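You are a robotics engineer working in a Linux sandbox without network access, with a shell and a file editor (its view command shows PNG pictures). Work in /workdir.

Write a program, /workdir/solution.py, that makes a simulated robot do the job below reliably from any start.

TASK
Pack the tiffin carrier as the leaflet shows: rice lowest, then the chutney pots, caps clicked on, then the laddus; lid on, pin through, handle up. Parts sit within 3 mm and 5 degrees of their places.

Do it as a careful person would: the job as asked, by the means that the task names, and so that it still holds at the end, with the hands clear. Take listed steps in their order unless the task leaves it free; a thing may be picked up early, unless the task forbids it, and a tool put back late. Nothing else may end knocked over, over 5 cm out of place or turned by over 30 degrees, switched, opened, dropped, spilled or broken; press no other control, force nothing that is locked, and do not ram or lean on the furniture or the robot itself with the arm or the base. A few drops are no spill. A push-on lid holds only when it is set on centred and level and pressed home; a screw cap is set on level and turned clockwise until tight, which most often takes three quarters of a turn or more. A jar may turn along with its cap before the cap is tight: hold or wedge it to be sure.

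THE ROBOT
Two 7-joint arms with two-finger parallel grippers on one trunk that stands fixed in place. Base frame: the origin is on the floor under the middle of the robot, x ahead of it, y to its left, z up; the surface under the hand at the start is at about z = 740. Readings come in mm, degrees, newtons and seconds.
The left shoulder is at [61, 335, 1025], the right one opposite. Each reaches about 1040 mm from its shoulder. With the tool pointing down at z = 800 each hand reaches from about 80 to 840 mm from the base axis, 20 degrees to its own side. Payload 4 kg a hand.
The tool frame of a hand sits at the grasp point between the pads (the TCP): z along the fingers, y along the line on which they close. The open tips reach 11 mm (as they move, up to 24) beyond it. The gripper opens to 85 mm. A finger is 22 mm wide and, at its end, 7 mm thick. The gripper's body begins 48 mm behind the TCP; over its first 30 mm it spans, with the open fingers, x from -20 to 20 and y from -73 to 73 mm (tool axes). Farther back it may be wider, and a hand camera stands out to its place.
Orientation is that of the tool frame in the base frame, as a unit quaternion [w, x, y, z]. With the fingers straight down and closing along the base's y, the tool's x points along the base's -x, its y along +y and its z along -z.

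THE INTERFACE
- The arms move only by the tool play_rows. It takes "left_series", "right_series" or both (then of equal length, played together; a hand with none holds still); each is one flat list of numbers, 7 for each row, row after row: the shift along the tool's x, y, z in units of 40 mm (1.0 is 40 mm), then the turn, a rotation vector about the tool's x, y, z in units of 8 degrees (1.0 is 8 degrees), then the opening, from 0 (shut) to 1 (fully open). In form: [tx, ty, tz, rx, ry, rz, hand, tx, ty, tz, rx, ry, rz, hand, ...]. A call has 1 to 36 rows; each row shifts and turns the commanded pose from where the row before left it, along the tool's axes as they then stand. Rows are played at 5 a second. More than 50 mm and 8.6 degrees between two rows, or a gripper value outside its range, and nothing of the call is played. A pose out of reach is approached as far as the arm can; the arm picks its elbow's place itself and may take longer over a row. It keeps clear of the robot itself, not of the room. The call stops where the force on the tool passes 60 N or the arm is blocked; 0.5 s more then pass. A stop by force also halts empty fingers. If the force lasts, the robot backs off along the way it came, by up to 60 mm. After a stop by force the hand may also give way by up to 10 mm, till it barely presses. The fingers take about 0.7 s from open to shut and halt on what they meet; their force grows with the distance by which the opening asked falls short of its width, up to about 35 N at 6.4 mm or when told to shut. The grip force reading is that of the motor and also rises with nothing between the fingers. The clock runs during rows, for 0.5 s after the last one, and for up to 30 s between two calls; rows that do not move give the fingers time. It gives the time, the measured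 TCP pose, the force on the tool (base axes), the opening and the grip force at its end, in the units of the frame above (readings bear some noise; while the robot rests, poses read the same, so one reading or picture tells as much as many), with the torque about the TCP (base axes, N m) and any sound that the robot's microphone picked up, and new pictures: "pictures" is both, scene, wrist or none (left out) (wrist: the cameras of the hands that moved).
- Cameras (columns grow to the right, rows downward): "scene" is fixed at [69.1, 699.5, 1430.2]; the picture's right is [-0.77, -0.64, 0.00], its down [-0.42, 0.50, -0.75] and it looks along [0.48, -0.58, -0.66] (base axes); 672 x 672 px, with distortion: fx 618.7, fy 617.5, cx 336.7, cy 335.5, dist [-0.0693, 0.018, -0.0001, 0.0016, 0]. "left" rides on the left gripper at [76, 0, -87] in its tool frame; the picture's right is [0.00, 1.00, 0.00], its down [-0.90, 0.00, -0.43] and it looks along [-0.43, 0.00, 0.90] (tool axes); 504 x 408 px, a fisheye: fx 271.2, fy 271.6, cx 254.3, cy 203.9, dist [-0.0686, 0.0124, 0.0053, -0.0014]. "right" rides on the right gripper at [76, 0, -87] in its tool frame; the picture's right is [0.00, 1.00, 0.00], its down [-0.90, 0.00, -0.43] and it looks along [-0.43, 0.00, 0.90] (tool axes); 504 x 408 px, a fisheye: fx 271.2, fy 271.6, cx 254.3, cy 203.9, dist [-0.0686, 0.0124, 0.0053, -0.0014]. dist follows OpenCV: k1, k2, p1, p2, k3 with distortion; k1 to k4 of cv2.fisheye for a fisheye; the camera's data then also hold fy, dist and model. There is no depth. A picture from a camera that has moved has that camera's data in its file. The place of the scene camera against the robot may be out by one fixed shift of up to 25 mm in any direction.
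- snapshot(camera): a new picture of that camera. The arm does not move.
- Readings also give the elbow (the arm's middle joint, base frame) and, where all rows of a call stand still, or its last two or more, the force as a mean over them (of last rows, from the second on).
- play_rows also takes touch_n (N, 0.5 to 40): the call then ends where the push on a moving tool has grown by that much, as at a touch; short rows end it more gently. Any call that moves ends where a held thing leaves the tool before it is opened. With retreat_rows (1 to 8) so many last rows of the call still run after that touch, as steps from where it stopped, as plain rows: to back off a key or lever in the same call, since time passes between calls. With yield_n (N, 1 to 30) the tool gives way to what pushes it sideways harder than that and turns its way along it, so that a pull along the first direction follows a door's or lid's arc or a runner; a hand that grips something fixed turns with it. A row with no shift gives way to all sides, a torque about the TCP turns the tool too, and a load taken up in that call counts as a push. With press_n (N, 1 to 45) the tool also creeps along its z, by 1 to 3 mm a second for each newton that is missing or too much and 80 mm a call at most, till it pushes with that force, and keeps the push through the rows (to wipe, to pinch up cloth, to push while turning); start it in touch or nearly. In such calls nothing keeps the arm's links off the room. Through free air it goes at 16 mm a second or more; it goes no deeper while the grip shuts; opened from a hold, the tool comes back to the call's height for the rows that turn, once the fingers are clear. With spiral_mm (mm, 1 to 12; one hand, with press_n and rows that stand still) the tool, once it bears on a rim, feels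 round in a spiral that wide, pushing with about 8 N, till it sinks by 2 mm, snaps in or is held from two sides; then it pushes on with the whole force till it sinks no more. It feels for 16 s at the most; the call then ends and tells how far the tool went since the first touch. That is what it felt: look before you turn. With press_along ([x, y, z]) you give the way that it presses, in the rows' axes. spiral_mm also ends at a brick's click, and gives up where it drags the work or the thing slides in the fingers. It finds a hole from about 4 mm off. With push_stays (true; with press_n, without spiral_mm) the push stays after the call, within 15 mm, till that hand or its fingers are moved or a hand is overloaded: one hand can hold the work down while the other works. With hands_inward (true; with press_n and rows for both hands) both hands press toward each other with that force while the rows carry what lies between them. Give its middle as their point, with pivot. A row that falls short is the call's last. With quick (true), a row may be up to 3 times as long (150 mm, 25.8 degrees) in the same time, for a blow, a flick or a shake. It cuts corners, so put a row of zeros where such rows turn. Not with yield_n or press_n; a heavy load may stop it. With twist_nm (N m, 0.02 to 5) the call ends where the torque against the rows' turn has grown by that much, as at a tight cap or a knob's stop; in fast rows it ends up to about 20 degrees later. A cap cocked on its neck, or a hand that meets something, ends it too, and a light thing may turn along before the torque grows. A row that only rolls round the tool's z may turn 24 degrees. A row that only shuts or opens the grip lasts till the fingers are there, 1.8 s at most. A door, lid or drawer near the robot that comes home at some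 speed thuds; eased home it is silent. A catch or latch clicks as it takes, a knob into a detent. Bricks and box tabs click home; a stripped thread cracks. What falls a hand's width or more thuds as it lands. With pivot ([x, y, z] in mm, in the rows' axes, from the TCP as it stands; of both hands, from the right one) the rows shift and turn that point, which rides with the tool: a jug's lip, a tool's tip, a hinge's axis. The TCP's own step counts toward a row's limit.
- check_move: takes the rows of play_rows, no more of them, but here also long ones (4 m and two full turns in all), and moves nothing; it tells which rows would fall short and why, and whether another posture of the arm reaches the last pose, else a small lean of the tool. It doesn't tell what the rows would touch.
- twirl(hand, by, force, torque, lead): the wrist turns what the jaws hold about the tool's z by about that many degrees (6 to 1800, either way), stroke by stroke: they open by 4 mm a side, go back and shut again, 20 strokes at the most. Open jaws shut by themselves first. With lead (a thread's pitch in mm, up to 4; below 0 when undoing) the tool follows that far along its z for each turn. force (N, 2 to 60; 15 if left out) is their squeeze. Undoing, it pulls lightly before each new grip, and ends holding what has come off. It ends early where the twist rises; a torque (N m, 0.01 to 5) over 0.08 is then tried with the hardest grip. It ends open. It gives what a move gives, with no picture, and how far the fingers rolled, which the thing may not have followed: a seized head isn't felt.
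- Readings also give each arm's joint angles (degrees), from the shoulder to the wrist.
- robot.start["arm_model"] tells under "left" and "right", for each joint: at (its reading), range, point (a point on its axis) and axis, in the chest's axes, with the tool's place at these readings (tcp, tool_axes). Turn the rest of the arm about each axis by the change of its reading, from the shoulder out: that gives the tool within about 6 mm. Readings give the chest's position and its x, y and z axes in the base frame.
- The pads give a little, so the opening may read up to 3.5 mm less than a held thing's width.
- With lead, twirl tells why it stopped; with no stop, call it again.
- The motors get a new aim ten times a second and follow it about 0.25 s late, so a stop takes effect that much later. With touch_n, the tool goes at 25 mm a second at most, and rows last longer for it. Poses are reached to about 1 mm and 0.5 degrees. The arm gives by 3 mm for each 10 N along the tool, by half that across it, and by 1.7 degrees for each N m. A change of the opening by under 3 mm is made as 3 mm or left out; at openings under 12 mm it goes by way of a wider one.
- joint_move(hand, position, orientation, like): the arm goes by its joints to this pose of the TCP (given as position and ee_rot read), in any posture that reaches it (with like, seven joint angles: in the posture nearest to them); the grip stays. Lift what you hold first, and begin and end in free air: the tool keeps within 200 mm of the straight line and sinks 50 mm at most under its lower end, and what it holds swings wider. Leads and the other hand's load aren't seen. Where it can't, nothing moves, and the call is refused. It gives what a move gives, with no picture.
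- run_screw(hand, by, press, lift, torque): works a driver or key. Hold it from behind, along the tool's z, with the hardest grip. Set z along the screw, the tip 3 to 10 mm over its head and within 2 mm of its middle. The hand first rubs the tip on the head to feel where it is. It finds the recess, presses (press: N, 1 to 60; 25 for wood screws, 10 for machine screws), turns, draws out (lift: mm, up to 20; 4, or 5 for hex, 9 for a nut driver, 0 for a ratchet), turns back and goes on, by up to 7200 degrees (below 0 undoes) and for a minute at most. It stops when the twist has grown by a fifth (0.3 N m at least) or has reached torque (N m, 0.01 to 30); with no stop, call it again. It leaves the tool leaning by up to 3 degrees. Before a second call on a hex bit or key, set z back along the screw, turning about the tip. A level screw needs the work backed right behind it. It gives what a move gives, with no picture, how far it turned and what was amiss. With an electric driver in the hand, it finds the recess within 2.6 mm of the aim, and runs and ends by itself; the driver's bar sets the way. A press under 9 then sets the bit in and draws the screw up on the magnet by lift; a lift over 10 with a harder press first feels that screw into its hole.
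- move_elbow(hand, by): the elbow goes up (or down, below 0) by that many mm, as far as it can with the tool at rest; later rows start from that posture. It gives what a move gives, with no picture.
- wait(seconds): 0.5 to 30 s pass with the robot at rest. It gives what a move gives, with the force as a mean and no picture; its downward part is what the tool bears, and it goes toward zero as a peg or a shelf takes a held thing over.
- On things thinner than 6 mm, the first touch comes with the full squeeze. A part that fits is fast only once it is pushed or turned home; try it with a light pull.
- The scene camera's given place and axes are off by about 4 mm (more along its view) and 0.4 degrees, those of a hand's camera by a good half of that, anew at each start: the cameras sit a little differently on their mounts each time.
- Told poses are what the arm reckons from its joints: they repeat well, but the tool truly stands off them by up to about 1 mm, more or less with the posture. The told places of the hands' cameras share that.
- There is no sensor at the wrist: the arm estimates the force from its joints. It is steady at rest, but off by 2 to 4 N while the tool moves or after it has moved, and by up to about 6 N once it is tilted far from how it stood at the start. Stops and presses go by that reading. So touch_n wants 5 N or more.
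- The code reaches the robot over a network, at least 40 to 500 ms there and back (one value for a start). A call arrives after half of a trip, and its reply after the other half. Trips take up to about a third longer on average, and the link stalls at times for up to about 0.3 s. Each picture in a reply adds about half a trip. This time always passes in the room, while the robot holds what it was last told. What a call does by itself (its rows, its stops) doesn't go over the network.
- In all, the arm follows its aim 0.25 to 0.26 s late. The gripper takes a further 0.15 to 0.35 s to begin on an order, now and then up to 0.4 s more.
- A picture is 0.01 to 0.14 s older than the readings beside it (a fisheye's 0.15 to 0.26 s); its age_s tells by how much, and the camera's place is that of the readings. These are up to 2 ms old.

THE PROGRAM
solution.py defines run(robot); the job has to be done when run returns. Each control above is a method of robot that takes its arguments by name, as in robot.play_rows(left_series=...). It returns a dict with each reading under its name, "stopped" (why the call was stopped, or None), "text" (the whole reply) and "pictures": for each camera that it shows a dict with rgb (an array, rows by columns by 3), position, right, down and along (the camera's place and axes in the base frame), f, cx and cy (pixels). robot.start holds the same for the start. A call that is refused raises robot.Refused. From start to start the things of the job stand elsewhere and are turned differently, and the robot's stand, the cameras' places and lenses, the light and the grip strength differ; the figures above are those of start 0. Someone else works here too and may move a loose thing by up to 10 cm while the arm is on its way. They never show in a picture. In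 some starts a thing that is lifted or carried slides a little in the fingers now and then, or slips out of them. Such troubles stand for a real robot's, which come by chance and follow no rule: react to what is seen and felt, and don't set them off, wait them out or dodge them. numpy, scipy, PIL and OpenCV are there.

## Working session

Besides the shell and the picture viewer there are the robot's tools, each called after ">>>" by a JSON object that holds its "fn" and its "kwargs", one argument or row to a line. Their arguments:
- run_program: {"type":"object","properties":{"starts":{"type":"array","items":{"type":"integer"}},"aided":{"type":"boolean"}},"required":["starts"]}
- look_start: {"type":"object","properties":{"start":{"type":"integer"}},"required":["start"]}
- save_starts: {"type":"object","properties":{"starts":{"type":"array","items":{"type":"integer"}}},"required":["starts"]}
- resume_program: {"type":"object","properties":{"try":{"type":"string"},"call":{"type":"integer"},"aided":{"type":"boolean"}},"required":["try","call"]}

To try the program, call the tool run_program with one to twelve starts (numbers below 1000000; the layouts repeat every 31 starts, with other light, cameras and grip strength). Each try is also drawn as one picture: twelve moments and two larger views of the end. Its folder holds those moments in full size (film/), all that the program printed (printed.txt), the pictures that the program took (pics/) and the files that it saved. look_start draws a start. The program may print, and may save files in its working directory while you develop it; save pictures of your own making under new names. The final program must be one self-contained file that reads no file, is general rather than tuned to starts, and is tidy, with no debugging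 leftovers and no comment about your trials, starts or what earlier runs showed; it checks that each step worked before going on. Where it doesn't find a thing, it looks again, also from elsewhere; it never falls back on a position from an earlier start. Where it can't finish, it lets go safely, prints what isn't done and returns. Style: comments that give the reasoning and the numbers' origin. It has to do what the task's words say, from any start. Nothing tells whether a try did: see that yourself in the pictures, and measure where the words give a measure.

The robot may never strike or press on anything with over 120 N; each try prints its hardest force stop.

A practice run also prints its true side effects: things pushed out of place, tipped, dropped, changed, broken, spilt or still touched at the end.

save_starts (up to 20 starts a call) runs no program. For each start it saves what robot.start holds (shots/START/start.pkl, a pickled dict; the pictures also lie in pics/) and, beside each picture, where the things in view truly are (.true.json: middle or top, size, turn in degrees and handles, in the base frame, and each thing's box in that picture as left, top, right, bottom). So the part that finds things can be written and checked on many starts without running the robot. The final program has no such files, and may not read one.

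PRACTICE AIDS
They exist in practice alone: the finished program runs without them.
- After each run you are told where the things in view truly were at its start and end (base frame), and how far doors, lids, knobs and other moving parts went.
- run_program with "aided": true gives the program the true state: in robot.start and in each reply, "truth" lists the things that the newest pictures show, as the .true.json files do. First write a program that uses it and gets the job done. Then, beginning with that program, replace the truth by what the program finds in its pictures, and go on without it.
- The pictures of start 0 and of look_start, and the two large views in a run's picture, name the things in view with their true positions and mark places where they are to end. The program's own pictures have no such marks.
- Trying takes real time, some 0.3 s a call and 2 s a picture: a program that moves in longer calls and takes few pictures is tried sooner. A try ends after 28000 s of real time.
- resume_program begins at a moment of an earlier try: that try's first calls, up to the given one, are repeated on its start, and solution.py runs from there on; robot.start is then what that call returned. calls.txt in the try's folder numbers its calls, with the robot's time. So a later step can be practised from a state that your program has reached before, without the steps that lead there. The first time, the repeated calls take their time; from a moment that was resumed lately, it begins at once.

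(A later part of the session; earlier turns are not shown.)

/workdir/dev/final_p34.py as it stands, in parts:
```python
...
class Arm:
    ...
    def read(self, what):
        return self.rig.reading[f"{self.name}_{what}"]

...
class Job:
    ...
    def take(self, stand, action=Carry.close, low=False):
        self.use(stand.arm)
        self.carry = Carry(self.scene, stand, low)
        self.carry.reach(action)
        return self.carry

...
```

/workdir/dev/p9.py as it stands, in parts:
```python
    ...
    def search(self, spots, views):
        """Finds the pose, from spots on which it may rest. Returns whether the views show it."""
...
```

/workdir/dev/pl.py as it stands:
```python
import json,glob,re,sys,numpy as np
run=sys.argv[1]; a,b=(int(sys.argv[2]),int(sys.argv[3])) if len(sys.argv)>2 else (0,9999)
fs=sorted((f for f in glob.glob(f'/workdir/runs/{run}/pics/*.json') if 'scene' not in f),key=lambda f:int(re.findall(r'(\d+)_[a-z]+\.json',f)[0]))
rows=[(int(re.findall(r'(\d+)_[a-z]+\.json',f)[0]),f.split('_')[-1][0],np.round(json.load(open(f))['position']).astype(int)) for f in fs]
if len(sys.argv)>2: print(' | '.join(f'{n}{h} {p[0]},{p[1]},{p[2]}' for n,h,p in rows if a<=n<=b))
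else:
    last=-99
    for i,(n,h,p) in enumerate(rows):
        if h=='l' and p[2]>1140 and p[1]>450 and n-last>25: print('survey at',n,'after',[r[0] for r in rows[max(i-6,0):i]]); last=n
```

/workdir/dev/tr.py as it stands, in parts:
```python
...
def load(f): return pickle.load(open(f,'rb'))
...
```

```bash
cd /workdir/dev; cat s5.py
```

```text
# ---------------------------------------------------------------- planning

Step = namedtuple("Step", "name place")                      # the place of the thing's foot, in frame axes
Hold = namedtuple("Hold", "tool opening width release")      # the tool's pose in the thing's axes; openings
Fitting = namedtuple("Fitting", "hold place entry")          # a way into the frame: from place + entry to place
Stand = namedtuple("Stand", "arm thing hold pose slant")     # a thing's pose at which an arm can take or leave it

POT_SLOTS = {"green pot": 90, "red pot": 210, "white pot": 330}  # as in the leaflet's view from above
STEPS = [Step("rice tier", FLOOR * Z), Step("tier", (FLOOR + PITCH) * Z),
         *(Step(name, polar(36.5, slot, FLOOR + PITCH + TIER_FLOOR)) for name, slot in POT_SLOTS.items()),
         *(Step("cap", polar(36.5, slot, FLOOR + PITCH + TIER_FLOOR + CAP_SEAT)) for slot in POT_SLOTS.values()),
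         Step("tier", (FLOOR + 2 * PITCH) * Z),
         *(Step("laddu", polar(40, slot, FLOOR + 2 * PITCH + TIER_FLOOR)) for slot in (45, 135, 225, 315)),
         Step("lid", (FLOOR + 3 * PITCH) * Z), Step("pin", np.array([91.5, 0, HOLE_Z]))]
PIN_STEP = len(STEPS) - 1

# The point that the pads close on, how far it lies behind their tips, the
# opening on the way in, the thing's width there, and the opening to let go.
GRIPS = {"tier": ((0, 67.3, 42), 13, 26, 3.5, 18), "lid": ((0, 0, 25), 8, 50, 27, 45),
         "pot": ((0, 0, 22), 7, 64, 46, 51), "cap": ((0, 0, 8), 3.6, 72, 52.5, 58),
         "laddu": ((0, 0, 20), 8, 60, 39, 46), "frame": ((UPRIGHT_X, -15, 188), 13, 24, 3, 20)}
PAD = 11.0  # half a pad's width
LOW = 6.0   # what could roll off the table if it fell is carried this high, where the way is clear


def make_hold(point, R, depth, opening, width, release, floor=1.2):
    """The hold is raised as far as it takes to keep the fingers above a floor."""
    tool = tips_at(point + depth * R[:, 2], R, width)
    lowest = tool.out(hand_balls(round(width))[:, :3])[:, 2].min()
    return Hold(tool.moved(max(floor - lowest, 0) * Z), opening, width, release)


def round_hold(name, lean, side=1):
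    point, *sizes = GRIPS[name.split()[-1]]
    floor = 34 if name == "rice tier" else 1.2  # the rice comes up to 31 mm
    return make_hold(np.multiply(point, (1, side, 1)), pointing_down(0, lean), *sizes, floor)


def pin_hold(pin, along, yaw, lean, roll=0):
    """A hold on the head or, further along, on the shaft; the roll is about the pin."""
    pose, depth = pin.pose.moved(-TABLE * Z), 4 if pin.is_flat else 7  # a propped pin's height is 2 mm in doubt
    sizes = (30, 16.6, 28) if along < 12 else (15, 4.6, 15)
    R = turn(Z, pose.yaw) @ turn(X, roll) @ pointing_down(yaw, lean)
    # A rolled hand only gets past the shaft's middle if its lower finger bears on the table.
    hold = make_hold(pose.out(along * X), R, depth, *sizes, floor=-1 if roll else 1.2)
    return hold._replace(tool=pose.inverse() @ hold.tool)


def stray_hold(thing, yaw, lean=0, aside=0, depth=8, slack=18):
    """A hold across a fallen thing's diameter or its ends, with the tips below its middle; or None."""
    pose, R = thing.pose.lifted_to(thing.middle), pointing_down(thing.yaw + yaw, lean)
    endwise = abs(R[:, 1] @ pose.R[:, 2]) * (thing.shape != "laddu")
    if not 0.25 < endwise < 0.97:  # within 14 degrees, the jaws turn it square to them
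        width = 2 * thing.half if endwise > 0.5 else GRIPS[thing.shape][3]
        hold = make_hold(pose.p + aside * R[:, 0], R, depth, width + slack, width, width + slack)
        return hold._replace(tool=pose.inverse() @ hold.tool)


def table_holds(thing):
    """Holds for moving a thing about on the table, the surest first."""
    shape = thing.shape
    if isinstance(thing, Fallen):
        # It may lie anyhow in a tier, where there is little room, so a wide sample of holds is tried.
        sample = np.random.default_rng().uniform((0, -35, -8, 4, 7), (360, 25, 8, 9, 18), (1000, 5))
        return filter(None, (stray_hold(thing, *way) for way in chain(product((0, 180, 90, 270), (0, -15)), sample)))
    if shape == "frame":
        # An upright's faces are pinched beside the handle's hinge.
        point, *sizes = GRIPS[shape]
        return [make_hold(np.add(np.multiply(point, (x, 1, 1)), 0.2 * lean * Y), turn(X, lean) @ pointing_down(yaw), *sizes)
                for lean in (0, 20) for x in (1, -1) for yaw in (90, 270)]
    if shape == "pin":
        # A pin that lies far off and across the arm can only be reached with a roll. The head is too thick for any,
        # and the shaft gets lower towards the tip; these limits leave the tips 2 mm past its middle.
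        most = {0: 0, 36: 35, 75: 25, 120: 15}
        ways = [way for way in product(most, (0, 15, -15, 28, -28, 40, -40, -48), range(-35, 40, 5))
                if abs(way[2]) <= most[way[0]]]
        ways.sort(key=lambda way: way[0] / 3 + abs(way[1]) / 2 + 2 * abs(way[2]))
        return [pin_hold(thing, along, yaw, lean, roll) for along, lean, roll in ways for yaw in (0, 180)]
    return [round_hold(thing.name, lean, side) for lean in (0, -15, -25, 15, -35, 25, -42)
            for side in ((1, -1) if shape == "tier" else (1,))]


def strokes(stand):
    """Pairs of tool poses between which the hand turns a fallen thing from one way of resting to the next.

    Near the table the hand can lean from -50 to 40 degrees. What lies upside
    down needs all of that; otherwise, after 60 degrees a thing falls the rest.
    """
    thing, p, across = stand.thing, stand.pose.p, stand.pose.R[:, 1]
    tilt, yaw = thing.tilt, heading(across) - 90
    while tilt:
        rest = min(rest for rest in thing.rests if rest >= tilt - 90)
        by = min(tilt - rest, 90 if thing.tilt == 180 else 60)
        before, after = (Fallen(thing.name, p, yaw, t).at(p, yaw) for t in (tilt, tilt - by))
        R = turn(across, by / 2) @ stand.pose.R @ stand.hold.tool.R
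        # Leaning pads reach 16 mm below their middle, which is kept 17 mm from a face that is down.
        pads = before.out(max(17 - thing.half, 0) * (-Z if rest else Z))
        start = tips_at(pads + PAD * R[:, 2], R, stand.hold.width)
        yield start, after @ before.inverse() @ start
        tilt = rest


def fittings(step):
    """The ways to bring the step's thing to its place, the roomiest first.

    They were found by testing the hand's shape against the frame, the tier
    and the neighbours; each leaves 3 mm or more. Fingers close along the
    tier's wall, and the wrist leans to the middle to miss the uprights.
    """
    shape, slot = step.name.split()[-1], heading(step.place)
    if shape == "pin":
        # The lean keeps the hand behind the head and off the upright.
        entry = (UPRIGHT_X + 14 + PIN_TIP - step.place[0]) * X
        return [Fitting(pin_hold(Pin("pin", Pin.lying(Z, 0)), -4, 0, 30), standing(step.place, 180), entry)]
    if shape == "tier":
        # Held on the side away from the handle, with the camera towards one upright or the other.
        ways = [(90 + side * (90 - yaw), lean, side) for side in (-1, 1)
                for yaw, lean in ((12, 0), (-8, -15), (-15, -25), (22, 15), (-28, -35), (25, 25))]
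    elif shape == "lid":
        # Jaws that close along the line of the uprights centre it between them, where it has 2.5 mm a side.
        ways = [(yaw, lean, 1) for lean in (0, -15, -25, -35) for yaw in (270, 90, 225, 315, 45, 135, 0, 180)]
    elif shape == "laddu":
        skew = -8 * np.sign(step.place[0] * step.place[1])
        ways = [(slot + 180 + skew / 2, -20, 1), (slot + 180 + skew, -11, 1), (slot + skew, 11, 1)]
    elif step.place[1] > 0:
        ways = [(slot, 6, 1), (slot + 180, -15, 1), (slot + 180, -25, 1)]
    else:
        ways = [(slot + 180, lean, 1) for lean in (-15, -10, -22)]
    return [Fitting(round_hold(step.name, lean, side), standing(step.place, yaw), (FRAME_TOP + 10 - step.place[2]) * Z)
            for yaw, lean, side in ways]


FITTINGS = [fittings(step) for step in STEPS]


def fitting_ease(arm, frame_pose, fitting):
    tool = fitting.place @ fitting.hold.tool
    return min(arm.ease(frame_pose @ tool), arm.ease(frame_pose @ tool.moved(fitting.entry)))


def handle_grasp(frame_pose, R, raised):
    """The pads hold the handle's 11 mm grip 9 mm behind their tips."""
    return frame_pose @ tips_at(handle_line([90], raised)[0] + 9 * R[:, 2], R, 11)


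def handle_ways(arms, frame_pose):
    """Arms and tool axes (in frame axes) that can swing the handle up, the most upright first."""
    for (roll, lean), arm, yaw in product(((0, 0), (20, 0), (-20, 0), (0, 20), (0, -20)), arms, (0, 180)):
        R = turn(X, roll) @ pointing_down(yaw, lean)
        if all(arm.ease(handle_grasp(frame_pose, R, raised).moved(over * Z)) > 1
               for raised, over in ((FOLDED, 0), (FOLDED, 45), (40, 0), (RAISED, 20))):
            yield arm, R


class Scene:
    """What stands on the table, and where the arms can take and leave things."""

    def __init__(self, table, things, arms, setbacks, touches):
        self.table, self.arms, self.fresh = table, arms, True
        self.setbacks = setbacks  # how often the present step has failed
        self.touches = touches    # tool poses at which the hand has met something unforeseen in that step
        self.frame = next(t for t in things if t.name == "frame")
        self.loose = [t for t in things if t is not self.frame]
        self.goal = None  # the frame's pose to be, while it has yet to be put there
        self.fixtures = [posts for posts in (table.rest_posts(things), table.leaflet_posts()) if len(posts)]
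        self.odd = []     # places where something small lies that is not known yet
        self.inside = []  # the small things that are packed in the top tier
        self.give = 0     # how far the fingers may shove those, to get at a stray among them

    def obstacles(self, *but):
        inside = [t.posts() - (0, 0, self.give, self.give) for t in self.inside]
        return self.fixtures + inside + [t.posts() for t in (self.frame, *self.loose) if t not in but]

    def mark_odd_spots(self):
        spots = self.table.spots(KINDS["white pot"]._replace(count=30, colour=None), 24)
        self.odd = [p for p, _ in spots if clearance(np.array([(*p, 0)]), self.obstacles()) > 10][:5]

    def spots_around(self, p, reach):
        """Where near a place a small thing may rest: on the table, or up on something low."""
        spots = np.vstack([level_grid(p - reach, p + reach, 4, TABLE + z).reshape(-1, 3) for z in (0, 8)])
        posts = np.vstack([t.posts() for t in (self.frame, *self.loose)])
        return spots[(cdist(spots[:, :2], posts[:, :2]) > posts[:, 3]).all(1)]

    def check_around(self, thing, view):
        """A neighbour that has left its place may now stand in the hand's way."""
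        for other in () if self.fresh else self.loose:
            if other is not thing and apart(other.pose.p, thing.pose.p) < 170 + other.kind.radius \
                    and other.in_view(view, 0.6) and not other.refit([view], 4):
                inside = other.pose.out(other.outline[:, :3] * (0.7, 0.7, 1))
                if view.sample(view.shares["table"], inside).mean() > 0.2:
                    raise Trouble(f"the {other.name} has been moved")

    def top(self, thing):
        """The TCP's height for carrying. The frame need only clear the tiers; rice hangs lower; the pin may droop."""
        return {"frame": TABLE + 272, "rice tier": CRUISE + 8, "pin": TABLE + 310}.get(thing.name, CRUISE)

    def least_room(self, thing):
        """The obstacles' shapes have some margin of their own."""
        return 0.5 if self.setbacks > 3 or isinstance(thing, Fallen) else 3

    def room(self, stand, obstacles):
        """The least gap on the way up from a stand. What the load starts on or beside doesn't count."""
        arm, thing, hold = stand[:3]
        load = placed(hold.tool.inverse(), thing.underside())
        least = 20
        if isinstance(thing, Fallen):  # the jaws must not close on a tier's wall as well
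            between = [(0, y * hold.opening, tip_reach(hold.width), 1) for y in np.linspace(-0.5, 0.5, 30)]
            least = min(least, clearance(placed(stand.pose @ hold.tool, np.array(between)), obstacles))
        for n, pose in enumerate(arm.ascent(stand.pose @ hold.tool, stand.slant, self.top(thing))):
            least = min(least, clearance(arm.balls(pose, hold.opening), obstacles))
            if any(difference(pose, touch) < 13 for touch in self.touches):  # the poses lie 25 mm apart
                return 0
            if n > 2:
                least = min(least, clearance(placed(pose, load), obstacles) + 2)
            if least < self.least_room(thing):
                break
        return least

    def bent_inward(self, stand, way):
        """A load's way up, bent away from the table's edge as far as there is room, since what falls may roll."""
        arm, thing, hold = stand[:3]
        depth, load = self.gaps([]), placed(hold.tool.inverse(), thing.underside())
        inward = flat(self.table.grid[depth >= min(200, depth.max())] - stand.pose.p)
        inward = inward[np.linalg.norm(inward, axis=1).argmin()]
        # The load stays clear of low neighbours from its third pose on, 35 mm up, and of tiers from its fifth.
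        for share, swerve, first in product((1, 0.7, 0.4), (0, 35, -35), (3, 5)):
            bent = [arm.drawn_in(pose.moved(share * min(n / 6, 1) * turn(Z, swerve) @ inward))
                    for n, pose in enumerate(way[first + 1:], 1)]
            if all(arm.ease(pose) > -1 and clearance(np.vstack([arm.balls(pose, hold.opening), placed(pose, load)]),
                                                     self.obstacles(thing)) > 15 for pose in bent):
                return way[:first + 1] + bent
        return way

    def best_stand(self, stands, enough=12):
        """The first of the stands with enough room, else the roomiest that will do, else None."""
        best, most = None, 0
        for stand in stands:
            for slant in (False, True)[:1 + (stand.hold.tool.R[2, 2] > -0.99)]:
                room = self.room(stand._replace(slant=slant), self.obstacles(stand.thing))
                if room > max(most, self.least_room(stand.thing)):
                    best, most = stand._replace(slant=slant), room + 1
                if room >= enough:
                    return best
        return best

    @staticmethod
    def stands(arm, thing, hold, pose, least=1):
        """The stands within reach for a thing at a pose, the easiest first. Round things may be taken from any side."""
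        poses = [standing(pose.p, yaw) for yaw in range(0, 360, 12)] if thing.is_round else [pose]
        rated = [(arm.ease(pose @ hold.tool), n) for n, pose in enumerate(poses)]
        return [Stand(arm, thing, hold, poses[n], False) for ease, n in sorted(rated, reverse=True) if ease > least]

    def in_turn(self, ways):
        """After every second setback, the next of the ways comes first."""
        first = self.setbacks // 2 % len(ways)
        return ways[first:] + ways[:first]

    def usable(self, number):
        return [(arm, fitting) for fitting in self.in_turn(FITTINGS[number]) for arm in self.arms
                if fitting_ease(arm, self.goal or self.frame.pose, fitting) > 0]

    def direct_way(self, number, places):
        """A stand at one of the places (thing, pose) and a fitting that go together, or None."""
        options = [(fitting, stand) for arm, fitting in self.usable(number)
                   for thing, pose in places for stand in self.stands(arm, thing, fitting.hold, pose)]
        stand = self.best_stand(stand for _, stand in options)
        return stand and (stand, next(f for f, s in options if s.hold is stand.hold))

    def gaps(self, obstacles):
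        """For each cell of the table's map, its distance to the nearest obstacle or edge."""
        free = self.table.on_table.copy()
        for x, y, _, radius in chain(*obstacles):
            row, column = self.table.cells(np.array([x, y]))
            cv2.circle(free, (int(column), int(row)), int(radius / self.table.STEP), 0, -1)
        return cv2.distanceTransform(free, cv2.DIST_L2, 5) * self.table.STEP

    def free_poses(self, thing, arms, kept=()):
        """Poses for the thing on free table, roomy ones in the arms' easy reach first."""
        # The hand needs 150 mm round the frame's middle.
        frame = np.array([(*pose.p, 150) for pose in (self.frame.pose, self.goal) if pose])
        gaps = self.gaps([*self.obstacles(thing), frame, [(*p, 30) for p in self.odd], *kept])
        points, rated = self.table.grid[::7, ::7][gaps[::7, ::7] > thing.kind.radius + 12], []
        inside = np.minimum(self.gaps([])[self.table.cells(points)], 130)  # from the edge, what falls could roll off
        stretch = np.max([np.abs(np.linalg.norm(flat(points - arm.shoulder), axis=1) - 500) for arm in arms], 0)
        liking = inside / 4 - stretch / 8 - np.linalg.norm(points - self.frame.pose.p, axis=1) / 100
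        for yaw in (0,) if thing.is_round else range(0, 360, 30):
            balls = placed(thing.at(0 * Z, yaw), thing.underside())
            gap = (gaps[self.table.cells(points[:, None] + balls[:, :3])] - balls[:, 3]).min(1)
            rated += [(min(g, 50) + like, p, yaw) for like, p, g in zip(liking, points, gap) if g > 12]
        rated.sort(key=lambda r: -r[0])
        return (thing.at(p, yaw) for _, p, yaw in rated)

    def free_stand(self, arm, thing, hold, kept=(), then=None):
        """Where the arm can leave a thing that it holds, fit for the step `then` or for turning it upright; or None."""
        lying = isinstance(thing, Fallen) and thing.tilt in thing.rests[1:]
        packers = [packer for packer, _ in self.usable(then)] if then is not None else []
        for pose in islice(self.free_poses(thing, [arm] + packers[:arm not in packers], kept), 1500):
            stand = self.best_stand(self.stands(arm, thing, hold, pose)[:5])
            if stand and (not lying or self.turning_stand(thing, pose, 5)) \
                    and (then is None or self.direct_way(then, [(thing, pose)])):
                return stand

    def any_stand(self, thing, eases=(1, -3)):
        """A stand to take the thing at all, if need be near the arm's true limits, which lie at an ease of -6."""
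        for least in eases:
            stand = self.best_stand((stand for hold in table_holds(thing) for arm in self.in_turn(self.arms)
                                     for stand in self.stands(arm, thing, hold, thing.pose, least)), enough=8)
            if stand:
                return stand

    def is_clear(self, stand, poses, spare=0):
        """Whether the stand's arm has reach and room at all of the tool poses."""
        arm, thing, hold = stand[:3]
        return all(arm.ease(pose) > spare for pose in poses) \
            and all(clearance(arm.balls(pose, hold.opening), self.obstacles(thing)) > 4 + 2 * spare for pose in poses)

    def turning_stand(self, thing, pose, spare=0):
        """A stand at which an arm can turn a fallen thing upright where it lies, or None."""
        if thing.tilt not in thing.rests[1:] or pose.p[2] > TABLE + thing.middle + 1:
            return None
        if thing.tilt == 180:
            poses, leans = [thing.at(pose.p, yaw) for yaw in range(0, 360, 15)], (-5,)
        else:
            poses, leans = [pose], (-5, -20, 10)
        holds = [stray_hold(thing, yaw, lean) for lean in leans for yaw in (0, 180)]
        for hold, arm, pose in product(holds, self.in_turn(self.arms), poses):
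            stand, ends = Stand(arm, thing, hold, pose, False), []
            if arm.ease(pose @ hold.tool) > spare:
                ends = list(chain(*strokes(stand)))
            if ends and self.is_clear(stand, ends, spare) and self.is_clear(stand, arm.ascent(ends[-1])[1::3], -1) \
                    and self.best_stand([stand]):
                return stand

    def low_way(self, take):
        """The nearest stand for turning a fallen thing upright that it can be taken to just off the table, or None."""
        arm, thing, hold = take[:3]
        load = placed(hold.tool.inverse(), thing.underside())
        for pose in sorted(self.free_poses(thing, [arm]), key=lambda pose: apart(pose.p, thing.pose.p))[:2000]:
            if arm.ease(pose @ hold.tool) > 1 and self.turning_stand(thing, pose, 5):
                path = arm.legs([(p @ hold.tool).moved(LOW * Z) for p in (take.pose, pose)], 15)
                leave = self.best_stand(self.stands(arm, thing, hold, pose))
                if leave and self.is_clear(take, path, -1) \
                        and all(clearance(placed(p, load), self.obstacles(thing)) > 0 for p in path):
                    return leave

    def way_aside(self, thing, kept=(), then=None):
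        """Stands to take a thing and to leave it on free table, or None."""
        take = self.any_stand(thing)
        leave = take and self.free_stand(take.arm, thing, take.hold, kept, then)
        return leave and (take, leave)

    def way_down(self, pin):
        """Stands to take a pin that is caught on the frame and to lay it on the table, or None."""
        # Only a hand that is within 25 degrees of square to the pin can lay it flat.
        for hold, arm in product((hold for hold in table_holds(pin) if hold.tool.R[2, 2] < -0.9), self.arms):
            take, tool = Stand(arm, pin, hold, pin.pose, False), pin.pose @ hold.tool
            if self.is_clear(take, [tool, tool.moved(pin.way_out(self.frame))]) and self.best_stand([take]):
                leave = self.free_stand(arm, pin, hold)
                if leave:
                    return take, leave

    def suits(self, frame_pose, least):
        """Whether all steps can be done with the frame there, each by the arm on its things' side."""
        for step, ways in zip(STEPS, FITTINGS):
            alike = [t.pose.p for t in self.loose if t.is_big == (KINDS[step.name].radius > 50)] or [frame_pose.p]
            arm = min(self.arms, key=lambda a: apart(a.shoulder, np.mean(alike, 0)))
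            if not any(fitting_ease(arm, frame_pose, fitting) > least for fitting in ways):
                return False
        return any(handle_ways(self.arms, frame_pose))

    def in_the_way(self, p):
        return [t for t in self.loose if clearance(np.array([(*p, 71)]), [t.posts()]) < 12]

    def shuts_in(self, frame_pose, things):
        """Whether the filled frame at a pose would keep the hands from one of the things, as beside the leaflet."""
        alone = copy(self)
        alone.frame, alone.loose = Frame("frame", frame_pose, 3), []
        alone.fixtures = self.fixtures + [alone.frame.posts() + (0, 0, 6, 6)]
        return any(apart(t.pose.p, frame_pose.p) < 220 and not alone.any_stand(t, (2,)) for t in things)

    def frame_goal(self):
        """The pose for the frame that suits all steps and takes the least work."""
        stuck = [thing.posts() + (0, 0, 0, 6) for thing in self.loose if not self.any_stand(thing)]
        here, gaps = self.frame.pose, self.gaps(self.fixtures + stuck)
        points = np.vstack([here.p, self.table.grid[::5, ::5][gaps[::5, ::5] > 78]])
        cost = np.linalg.norm(points - here.p, axis=1) / 100
        for thing in self.loose:
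            posts = thing.posts()
            gap = (cdist(points[:, :2], posts[:, :2]) - posts[:, 3]).min(1) - 71
            # Things in the way must be moved first, and near ones are hard to take.
            cost += (gap < 12) * (6 if thing.is_big else 3) + np.clip((60 - gap) / 30, 0, 1.6)
        yaws = here.yaw + np.array(sorted(range(-180, 180, 10), key=abs))
        for p in points[np.argsort(cost)]:
            # No fitting for the slots nearest to the arm reaches further than 660 mm.
            if min(apart(p, arm.shoulder) for arm in self.arms) < 660:
                staying = [t for t in self.loose if t not in self.in_the_way(p)]
                for pose in islice((standing(p, yaw) for yaw in yaws if self.suits(standing(p, yaw), 4)), 0, None, 3):
                    if not self.shuts_in(pose, staying):
                        return pose
        raise Trouble("there is no place for the frame within reach")

    def frame_way(self, goal):
        """Stands to take the frame and leave it at the goal, or turned as near to that as one hold allows."""
        takes = [self.best_stand(self.stands(arm, self.frame, hold, self.frame.pose))
                 for hold in table_holds(self.frame) for arm in self.arms]
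        for short in sorted(range(-150, 180, 30), key=abs):
            for take in filter(None, takes):
                leave = self.best_stand(self.stands(take.arm, self.frame, take.hold, standing(goal.p, goal.yaw + short)))
                if leave:
                    return take, leave
        raise Trouble("the frame can't be reached")
```

```bash
cd /workdir/dev; cat ../runs/063_start1738/pics/498_right.json; grep -n "" ../runs/063_start1738/calls.txt | sed -n 1,3p; ls ../runs/063_start1738/pics | sed -n 225,232p; cat ends.py
```

```text
{"position": [937.9, -94.0, 939.8], "right": [0.3438, -0.939, -0.0011], "down": [-0.9101, -0.333, -0.2465], "along": [0.2312, 0.0858, -0.9691], "f": 271.2, "cx": 254.3, "cy": 203.9, "fy": 271.6, "dist": [-0.0686, 0.0124, 0.0053, -0.0014], "model": "fisheye", "age_s": 0.244}1:1 1.9 s play_rows
2:2 14.9 s joint_move
3:3 16.5 s play_rows
284_right.json
284_right.png
290_left.json
290_left.png
292_left.json
292_left.png
295_left.json
295_left.png
import sys,glob,re,numpy as np,cv2
rows=[]
for run in sorted(glob.glob(f'/workdir/runs/{sys.argv[1]}_start*')):
    fs=sorted((f for f in glob.glob(run+'/pics/*.png') if 'scene' not in f),key=lambda f:int(re.findall(r'(\d+)_[a-z]+\.png',f)[0]))
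    a=cv2.imread(fs[-1])[20:380,72:432]; film=cv2.imread(run+'/film.png'); b=cv2.resize(film[600:1000,120:520],(360,360))
    a=a.copy(); cv2.putText(a,run.split('start')[-1],(5,20),0,0.7,(0,0,255),2); rows.append(np.vstack([a,b]))
m=np.hstack(rows); cv2.imwrite('/workdir/v/m.png',cv2.resize(m,None,fx=0.75,fy=0.75,interpolation=cv2.INTER_AREA))
```

```bash
cd /workdir/dev; cat > /tmp/q.py <<'E'
import json,numpy as np,cv2
c=json.load(open('/workdir/runs/063_start1738/pics/498_right.json'))
K=np.array([[c['f'],0,c['cx']],[0,c['fy'],c['cy']],[0,0,1]]);D=np.array(c['dist'])
u=cv2.fisheye.undistortPoints(np.array([[[97.,137.]]]),K,D)[0,0]
d=u[0]*np.array(c['right'])+u[1]*np.array(c['down'])+np.array(c['along'])
p=np.array(c['position']); t=(746-p[2])/d[2]; q=p+t*d
print(q, np.hypot(q[0]-61,q[1]-335), np.hypot(q[0]-61,q[1]+335))
E
python3 /tmp/q.py; sed -n 448,458p ../runs/063_start1738/calls.txt; python3 pl.py 063_start1738 400 456; python3 ends.py 063
```

```text
[994.36061623  87.1916682  746.        ] 965.6971622833198 1024.4060936131473
448 1212.1 s play_rows
449 1212.4 s snapshot
450 1218.7 s play_rows
451 1224.5 s joint_move
452 1229.3 s play_rows
453 1229.6 s snapshot
454 1233.2 s play_rows
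455 1237.2 s joint_move
456 1242.2 s play_rows
457 1242.5 s snapshot
458 1246.1 s play_rows
400r 651,-287,1124 | 404r 651,-287,930 | 406r 651,-287,868 | 408r 651,-287,869 | 411r 599,-44,1123 | 414r 564,30,973 | 430r 599,-43,1129 | 442r 599,-43,1129 | 444r 831,-59,1131 | 448r 870,-46,936 | 450r 870,-46,876 | 452r 870,-46,877
```

View /workdir/v/m.png

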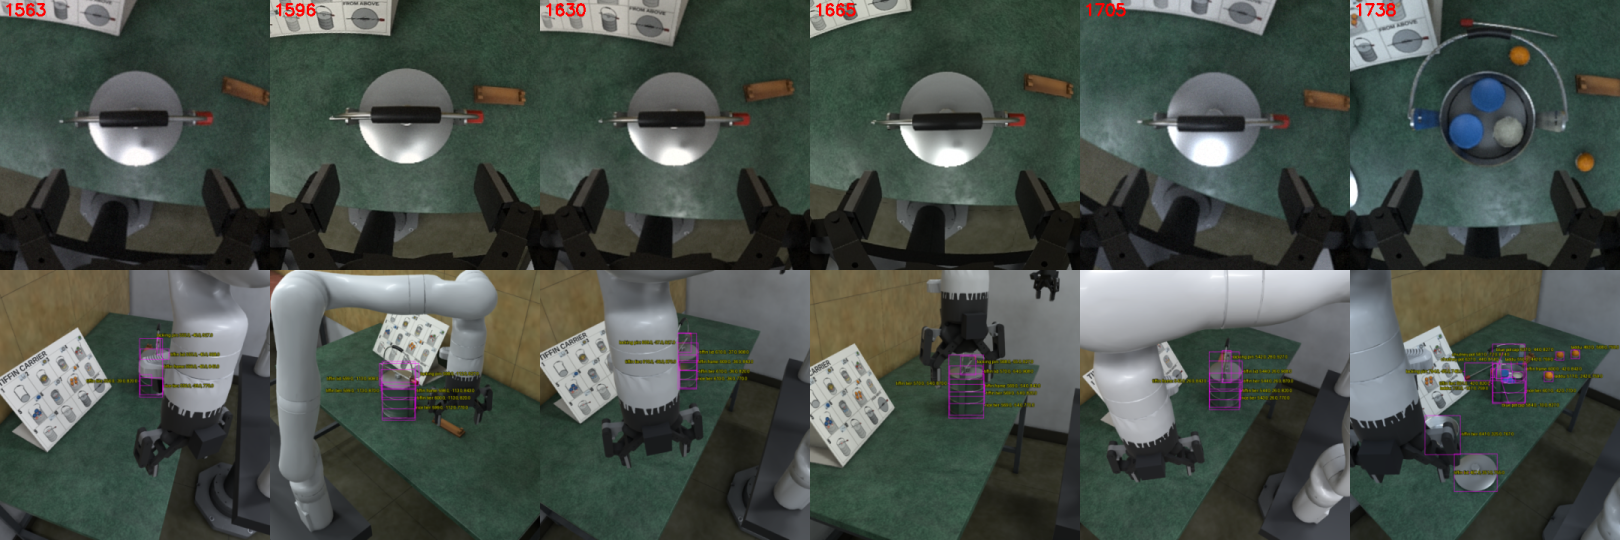

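```bash
cd /workdir/runs; for r in 040 041 045 049 050 052 063; do for d in ${r}_start*; do echo "$d: $(cat $d/printed.txt | sed 's/the right arm was //; s/the left arm was //; s/ (right hand): the held thing left the tool/ SLIP/; s/ (left hand): the held thing left the tool/ SLIP/' | tr '\n' ';' | cut -c1-330)"; done; done
```

```text
040_start310: something is in the way of the tier;stopped in row 7 SLIP;stopped in row 7 SLIP;
040_start343: stopped in row 9 SLIP;
040_start387: the frame is no longer where it was;the frame is no longer where it was;
040_start421: the pin is no longer where it was;stopped in row 3 SLIP;stopped in row 7 SLIP;stopped in row 13 SLIP;stopped in row 5 SLIP;
040_start460: stopped in row 13 SLIP;not found: white pot;not found: white pot;the white pot can't be stood upright;the white pot can't be stood upright;no upright white pot is to be seen;the white pot can't be stood upright;the white pot can't be stood upright;no upright white pot is to be seen;no upright white pot is to be seen;the white po
040_start470: 
041_start522: stopped in row 6 SLIP;stopped in row 9 SLIP;
041_start528: 
041_start568: the tier is no longer where it was;stopped in row 6 SLIP;
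041_start602: the pin is no longer where it was;
041_start642: stopped in row 6 SLIP;something is in the way of the tier;
041_start681: the fingers missed the pin;the pin can't be brought to its place;the pin can't be brought to its place;the pin can't be brought to its place;the pin can't be brought to its place;the pin can't be brought to its place;the pin can't be brought to its place;the pin can't be brought to its place;the pin can't be brought to its place
045_start712: the rice tier has slid in the fingers;stopped in row 6 (left hand): the force on the tool passed its limit at 60 N (the readings are from after the stop);
045_start747: the rice tier has slid in the fingers;
045_start779: 
045_start812: stopped in row 11 SLIP;stopped in row 8 SLIP;the frame is no longer where it was;
045_start844: the white pot is no longer where it was;stopped in row 8 SLIP;stopped in row 12 SLIP;
045_start876: 
049_start1004: the laddu is no longer where it was;
049_start1037: stopped in row 10 SLIP;
049_start1070: not found: lid;stopped in row 9 SLIP;stopped in row 10 SLIP;
049_start1102: stopped in row 7 SLIP;stopped in row 10 SLIP;
049_start939: 
049_start972: 
050_start1135: something is in the way of the cap;stopped in row 31 SLIP;the fingers missed the pin;stopped in row 19 SLIP;
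050_start1167: the white pot is no longer where it was;
050_start1199: 
050_start1232: 
050_start1264: 
050_start1296: 
052_start1360: the tier is no longer where it was;stopped in row 8 SLIP;stopped in row 6 SLIP;stopped in row 6 SLIP;
052_start1392: stopped in row 7 SLIP;stopped in row 11 SLIP;
052_start1424: 
052_start1452: the red pot is no longer where it was;
052_start1487: stopped in row 9 SLIP;stopped in row 7 SLIP;
052_start1498: stopped in row 10 SLIP;
063_start1563: the rice tier is no longer where it was;
063_start1596: 
063_start1630: the tier is no longer where it was;
063_start1665: the rice tier has slid in the fingers;
063_start1705: something is in the way of the tier;stopped in row 6 SLIP;
063_start1738: the rice tier has slid in the fingers;the cap is no longer where it was;stopped in row 12 SLIP;not found: cap;not found: cap;no upright cap is to be seen;no upright cap is to be seen;no upright cap is to be seen;no upright cap is to be seen;no upright cap is to be seen;the fingers missed the cap;no upright cap is to be seen;no u
```

```bash
cd /workdir/dev; cat dbg.py; cat lg.py; ls ../runs | tr '\n' ' '
```

```text
# ======================= DEV ONLY
import pickle,time,traceback
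np.set_printoptions(precision=1,suppress=True,linewidth=200)
_N=[0]; _J=[None]; _T0=time.time()
def _w(*a):
    with open('dev.txt','a') as f: print(f"#{_N[0]}",*a,file=f)
_call=Rig.call
def _logged(self,control,**a):
    r=_call(self,control,**a); _N[0]+=1
    with open('log.txt','a') as f:
        h=[k[:-7] for k in a if k.endswith('series')]+[a.get('hand',a.get('camera'))]
        o='left' if h[0]=='right' else 'right'
        f.write(f"#{_N[0]} {control} { {k:(v if not k.endswith('series') else len(v)//7) for k,v in a.items()} }\n"+' | '.join(l for l in r['text'].split('\n') if not l.startswith((o,'chest')) and 'elbow:' not in l and 'joints allow' not in l)+'\n')
    if control!='snapshot':
        x=[l for l in r['text'].split('\n') if not l.startswith(('left_','right_','clock','chest')) and 'as was asked' not in l and 'joints allow' not in l and not(control=='move_elbow' and 'out of reach' in l)]
        if x: _w('TEXT',x)
    return r
Rig.call=_logged
_look=Arm.look
def _l(self):
    v=_look(self); v.tag=_N[0]; v.truth=self.rig.reading.get('truth')
    p=dict(self.rig.reading['pictures'][self.name]); j=_J[0]; c=j and j.carry
    ctx=dict(done=len(j.packed),frame=j.scene and (j.scene.frame.pose.p,j.scene.frame.pose.R,j.scene.frame.stacked),thing=c and c.thing.name,pose=c and (c.thing.pose.p,c.thing.pose.R),
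             in_hand=c and c.in_hand and (c.in_hand.p,c.in_hand.R),who=[f.name for f in traceback.extract_stack()[-5:-1]]) if j else {}
    pickle.dump(dict(pic=p,p=v.tool.p,R=v.tool.R,w=v.width,err=self.mount_error,mount=self.mount,hand=self.name,truth=v.truth,ctx=ctx),open(f'v{_N[0]:03d}.pkl','wb'))
    return v
Arm.look=_l
_NAME={'frame':'tiffin frame','tier':'tiffin tier','lid':'tiffin lid','cap':'blue pot cap','pin':'locking pin','red pot':'chutney pot','green pot':'chutney pot','white pot':'chutney pot'}
def _mid(th): return th.pose.p if isinstance(th,Fallen) else th.pose.out((91.5,0,0)) if th.name=='pin' else th.pose.out(Z*{'frame':103.5,'laddu':19,'cap':5.5}.get(th.shape,th.kind.height/2))
def _err(th,T):
    c=_mid(th); t=min((t for t in T or [] if t['name']==_NAME.get(th.name,th.name)),key=lambda t:np.linalg.norm(t['centre']-c),default=None)
    if t is None: return '-'
    s=f"e{c-t['centre']}"
    if th.name=='frame': s+=f"/{wrap(th.pose.yaw-t['yaw']):.1f}d"
    if th.name=='pin': s+=f"/{wrap(th.pose.yaw+180-t['yaw']):.1f}d"
    elif t.get('tilt'): s+=f" tilt{t['tilt']}"
    return s
_fit=Thing.fit
def _f(self,views,fr):
    p=self.pose; ok=_fit(self,views,fr)
    if not isinstance(self,Fallen) and len(views)==1 and not any(f.name=='check_around' for f in traceback.extract_stack()) or (len(views)==1 and not ok):
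        _w(f"  fit {self.name} h{views[0].tool.p[2]-TABLE:.0f} s{self.strength:.2f} d{self.pose.p-p.p}",_err(self,getattr(views[0],'truth',None)),'' if ok else 'FAIL')
    return ok
Thing.fit=_f
def _wrap(cls,name,after=None):
    g=getattr(cls,name)
    def h(self,*a,**k):
        rig=_J[0].rig
        if not after: _w(name,getattr(getattr(self,'thing',None),'name',''),f"t={rig.reading['clock']:.0f}")
        r=g(self,*a,**k)
        if after: _w('  '+name,after(self,a,r))
        return r
    setattr(cls,name,h)
for _n in('leave','pack','thread','nudge'): _wrap(Carry,_n)
for _n in('survey','swing_handle','free_pin','finish','put_down'): _wrap(Job,_n)
_tk=Carry.reach
def _t(self,action):
    R=(self.source.pose@self.hold.tool).R
    _w('take'+'LOW'*self.low if action.__name__!='turn_upright' else 'TURN',self.thing.name,getattr(self.thing,'tilt',''),self.arm.name,self.source.pose.p[:2],f"lean{angle_between(R[:,2],-Z):.0f}",'slant'*self.source.slant,f"t={self.arm.rig.reading['clock']:.0f} real={time.time()-_T0:.0f}"); _tk(self,getattr(Carry,'close') if action.__name__=='close' else action)
Carry.reach=_t
_wrap(Carry,'close',lambda s,a,r:f"w{s.arm.width} f{s.arm.read('finger_force')} off{s.in_hand.p-s.hold.tool.inverse().p}")
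_wrap(Carry,'set_down',lambda s,a,r:f"{s.arm.pose.p-a[0].p} {'' if r else 'EARLY'}")
_wrap(Frame,'tipping',lambda s,a,r:f"{r:.1f} F{_J[0].active.read('force')@s.pose.R} pin {_pinrel(a[0].truth,s)}")
_wrap(Frame,'find_handle',lambda s,a,r:f"{s.raised}")
def _pinrel(T,fr):
    p=[t for t in T or [] if t['name']=='locking pin']; F=[t for t in T or [] if t['name']=='tiffin frame']
    if not p: return ''
    if F: P=standing(at_height(F[0]['centre'],TABLE),F[0]['yaw'])
    else: P=fr.pose
    return f"{P.into(p[0]['centre'])} yaw{wrap(p[0]['yaw']-P.yaw):.1f} tilt{p[0].get('tilt')} ftilt{F and F[0].get('tilt')}"
_wrap(Carry,'look',lambda s,a,r:f"load {_err(s.thing,r.truth)} w{s.arm.width} slid{s.slid:.1f}"+(f" head{s.head_end(r)-s.head_end(s.first)}" if s.thing.shape=='pin' else ''))
def _packed(s,a,r):
    T=s.arm.rig.reading.get('truth') or []; F=[t for t in T if t['name']=='tiffin frame']; j=_J[0]
    s.num=s.number
    st=STEPS[s.num]
    if not r: return f'{st.name} NOT SEEN'
    _R[s.num]=f"{st.name[:3]}~{apart(s.seen,st.place):.1f}"
    if not F: return f"seen{(s.seen-st.place)[:2]} {st.name}"
    F=standing(at_height(F[0]['centre'],TABLE),F[0]['yaw'])
    t=min((t for t in T if t['name']==_NAME.get(st.name,st.name)),key=lambda t:np.linalg.norm(t['centre']-F.out(st.place+Z*15)),default=None)
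    if t is None: return 'none'
    e=F.into(t['centre'])-st.place*(st.name!='pin'); _R[s.num]=f"{st.name[:3]}{np.hypot(*e[:2]):.1f}"+(f"t{t['tilt']}" if t.get('tilt') and st.name!='pin' else '')
    return f"{s.num} seen{(s.seen-st.place)[:2]} TRUE {st.name} off{e[:2]} foot{t['foot_top_z'][0]-TABLE-st.place[2]:.1f} tilt{t.get('tilt')}"
_R={}
_wrap(Carry,'inspect',_packed)
_wrap(Job,'overview',lambda s,a,r:f"cam{s.scene.frame.pose.into(r.camera.p)} yaw{wrap(yaw_and_tilt(r.tool.R)[0]-s.scene.frame.pose.yaw):.0f} lean{angle_between(r.tool.R[:,2],-Z):.0f}")
_ex=examine
def examine(name,spots,views):
    t=_ex(name,spots,views); T=[x for v in views for x in getattr(v,'truth',None) or []]
    _w('  examine',name,spots.mean(0)[:2],len(views),t and f"{type(t).__name__} s{t.strength:.2f} tilt={getattr(t,'tilt',0):.0f} z{t.pose.p[2]-TABLE:.0f} {_err(t,T)}")
    return t
_wrap(Job,'survey',lambda s,a,r:f"moved {[(t.name,t.pose.p[:2].round()) for t in r]} missing {list(s.missing())} odd {len(s.scene.odd)}")
_ji=Job.__init__
def _i(self,robot): _J[0]=self; _ji(self,robot)
Job.__init__=_i
_ti=Trouble.__init__
def _tt(self,*a): _w('TROUBLE',[f.name for f in traceback.extract_stack()[-6:-2]],_J[0].active and f'h{_J[0].active.pose.p[2]-TABLE:.0f}',*a); Exception.__init__(self,*a)
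Trouble.__init__=_tt
_run=run
def run(robot):
    try: _run(robot)
    finally: print(' '.join(_R.values()),f"real {time.time()-_T0:.0f}s")
import sys,re
run,a,b=sys.argv[1],int(sys.argv[2]),int(sys.argv[3])
L=open(f'/workdir/runs/{run}/log.txt').read().split('\n')
for h,t in zip(L[::2],L[1::2]):
    n=int(h.split()[0][1:])
    if a<=n<=b:
        g=lambda k:(re.search(k+r': ([^|]*)',t) or [0,''])[1].strip()
        x=[l.strip() for l in t.split('|') if not l.strip().startswith(('left_','right_','clock'))]
        print(h[:90].replace("'",""),g('position'),'F',g('_force'),'w',g('grip_width'),'f',g('finger_force'),' '.join(x)[:70])
003_start5 004_start0 005_start0 006_start0 007_start0 008_start0 009_start0 009_start25 009_start4 010_start1 011_start1 012_start1 013_start1 014_start1 015_start1 016_start1 017_start1 018_start1 019_start1 020_start10 020_start11 020_start13 020_start17 020_start2 020_start22 021_start19 021_start9 022_start0 022_start25 022_start26 022_start30 023_start0 023_start26 024_start1 024_start2 024_start26 024_start3 025_start1 025_start2 025_start3 025_start5 025_start6 025_start7 026_start2 026_start6 027_start0 027_start10 027_start13 027_start15 027_start18 027_start22 027_start25 027_start26 027_start30 027_start4 027_start8 027_start9 028_start1 028_start7 029_start33 029_start7 029_start9 030_start11 030_start9 031_start10 031_start13 031_start15 031_start18 031_start4 031_start9 032_start12 032_start14 032_start16 032_start19 032_start20 032_start21 033_start0 033_start1 033_start2 033_start3 033_start5 033_start7 034_start11 034_start12 034_start14 034_start16 035_start17 035_start19 035_start20 035_start21 035_start22 035_start23 036_start11 036_start12 036_start24 036_start27 036_start28 036_start29 037_start14 037_start16 037_start17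 037_start21 037_start25 037_start29 038_start15 038_start16 039_start16 039_start19 040_start310 040_start343 040_start387 040_start421 040_start460 040_start470 041_start522 041_start528 041_start568 041_start602 041_start642 041_start681 042_start26 042_start30 042_start57 042_start61 043_start123 043_start30 043_start57 043_start61 043_start92 044_start123 044_start30 044_start61 044_start92 045_start712 045_start747 045_start779 045_start812 045_start844 045_start876 046_start712 047_start712 048_start10 048_start12 048_start3 048_start30 049_start1004 049_start1037 049_start1070 049_start1102 049_start939 049_start972 050_start1135 050_start1167 050_start1199 050_start1232 050_start1264 050_start1296 051_start1037 051_start1135 051_start1232 051_start27 051_start28 051_start29 052_start1360 052_start1392 052_start1424 052_start1452 052_start1487 052_start1498 053_start1360 054_start1360 055_start1360 056_start1360 057_start1360 058_start1360 059_start1360 060_start1360 061_start1360 062_start1135 062_start1360 062_start1498 062_start19 062_start22 062_start27 063_start1563 063_start1596 063_start1630 063_start1665 063_start1705 063_start1738 
```

```bash
cd /workdir/runs; cat > /tmp/sl.py <<'E'
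import glob,re,numpy as np
rows=[]
for f in sorted(glob.glob('/workdir/runs/0[2-6]*_start*/dev.txt')):
    run=f.split('/')[-2]
    if run[:3] in('028','029','030','032','053','054','055','056','057','058','059','060','061'): continue
    L=open(f).read().split('\n'); take=None
    for i,l in enumerate(L):
        m=re.match(r'#\d+ (take\w*|TURN) ([a-z ]+?) (\d*\.?\d*) ?(left|right) \[\s*(\S+)\s+(\S+?)\s*\]',l)
        if m: take=(m[1],m[2],m[3],np.array([float(m[5]),float(m[6])]))
        if 'TROUBLE' in l and 'left the tool' in l and take:
            h=re.search(r' h(\d+) ',l); r=re.search(r'row (\d+)',l); ctx=re.search(r"\[(.*?)\]",l)[1].replace("'",'')
            sv=next((x for x in L[i:i+60] if 'survey moved' in x),'')
            mv=re.findall(r"\('([a-z ]+)', array\(\[\s*(\S+?),\s*(\S+?)\]\)\)",sv)
            d=[round(float(np.linalg.norm(np.array([float(x),float(y)])-take[3]))) for n,x,y in mv if n==take[1]]
            ex=next((re.search(r'(Fallen|Thing) s\S+ tilt=\d+',x) for x in L[i:i+70] if 'examine' in x),None)
            if 'grip' in ctx: continue
            print(run,take[0],take[1],take[2],take[3].round(),'h',h and h[1],'row',r and r[1],ctx.split(', ')[-3:-1],'d',d,ex and ex[0],re.search(r'missing.*',sv) and re.search(r'missing (\[.*?\])',sv)[1])
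E
python3 /tmp/sl.py | cut -c1-170
```

```text
Traceback (most recent call last):
  File "/tmp/sl.py", line 11, in <module>
    h=re.search(r' h(\d+) ',l); r=re.search(r'row (\d+)',l); ctx=re.search(r"\[(.*?)\]",l)[1].replace("'",'')
                                                                 ~~~~~~~~~~~~~~~~~~~~~~~~~^^^
TypeError: 'NoneType' object is not subscriptable
```

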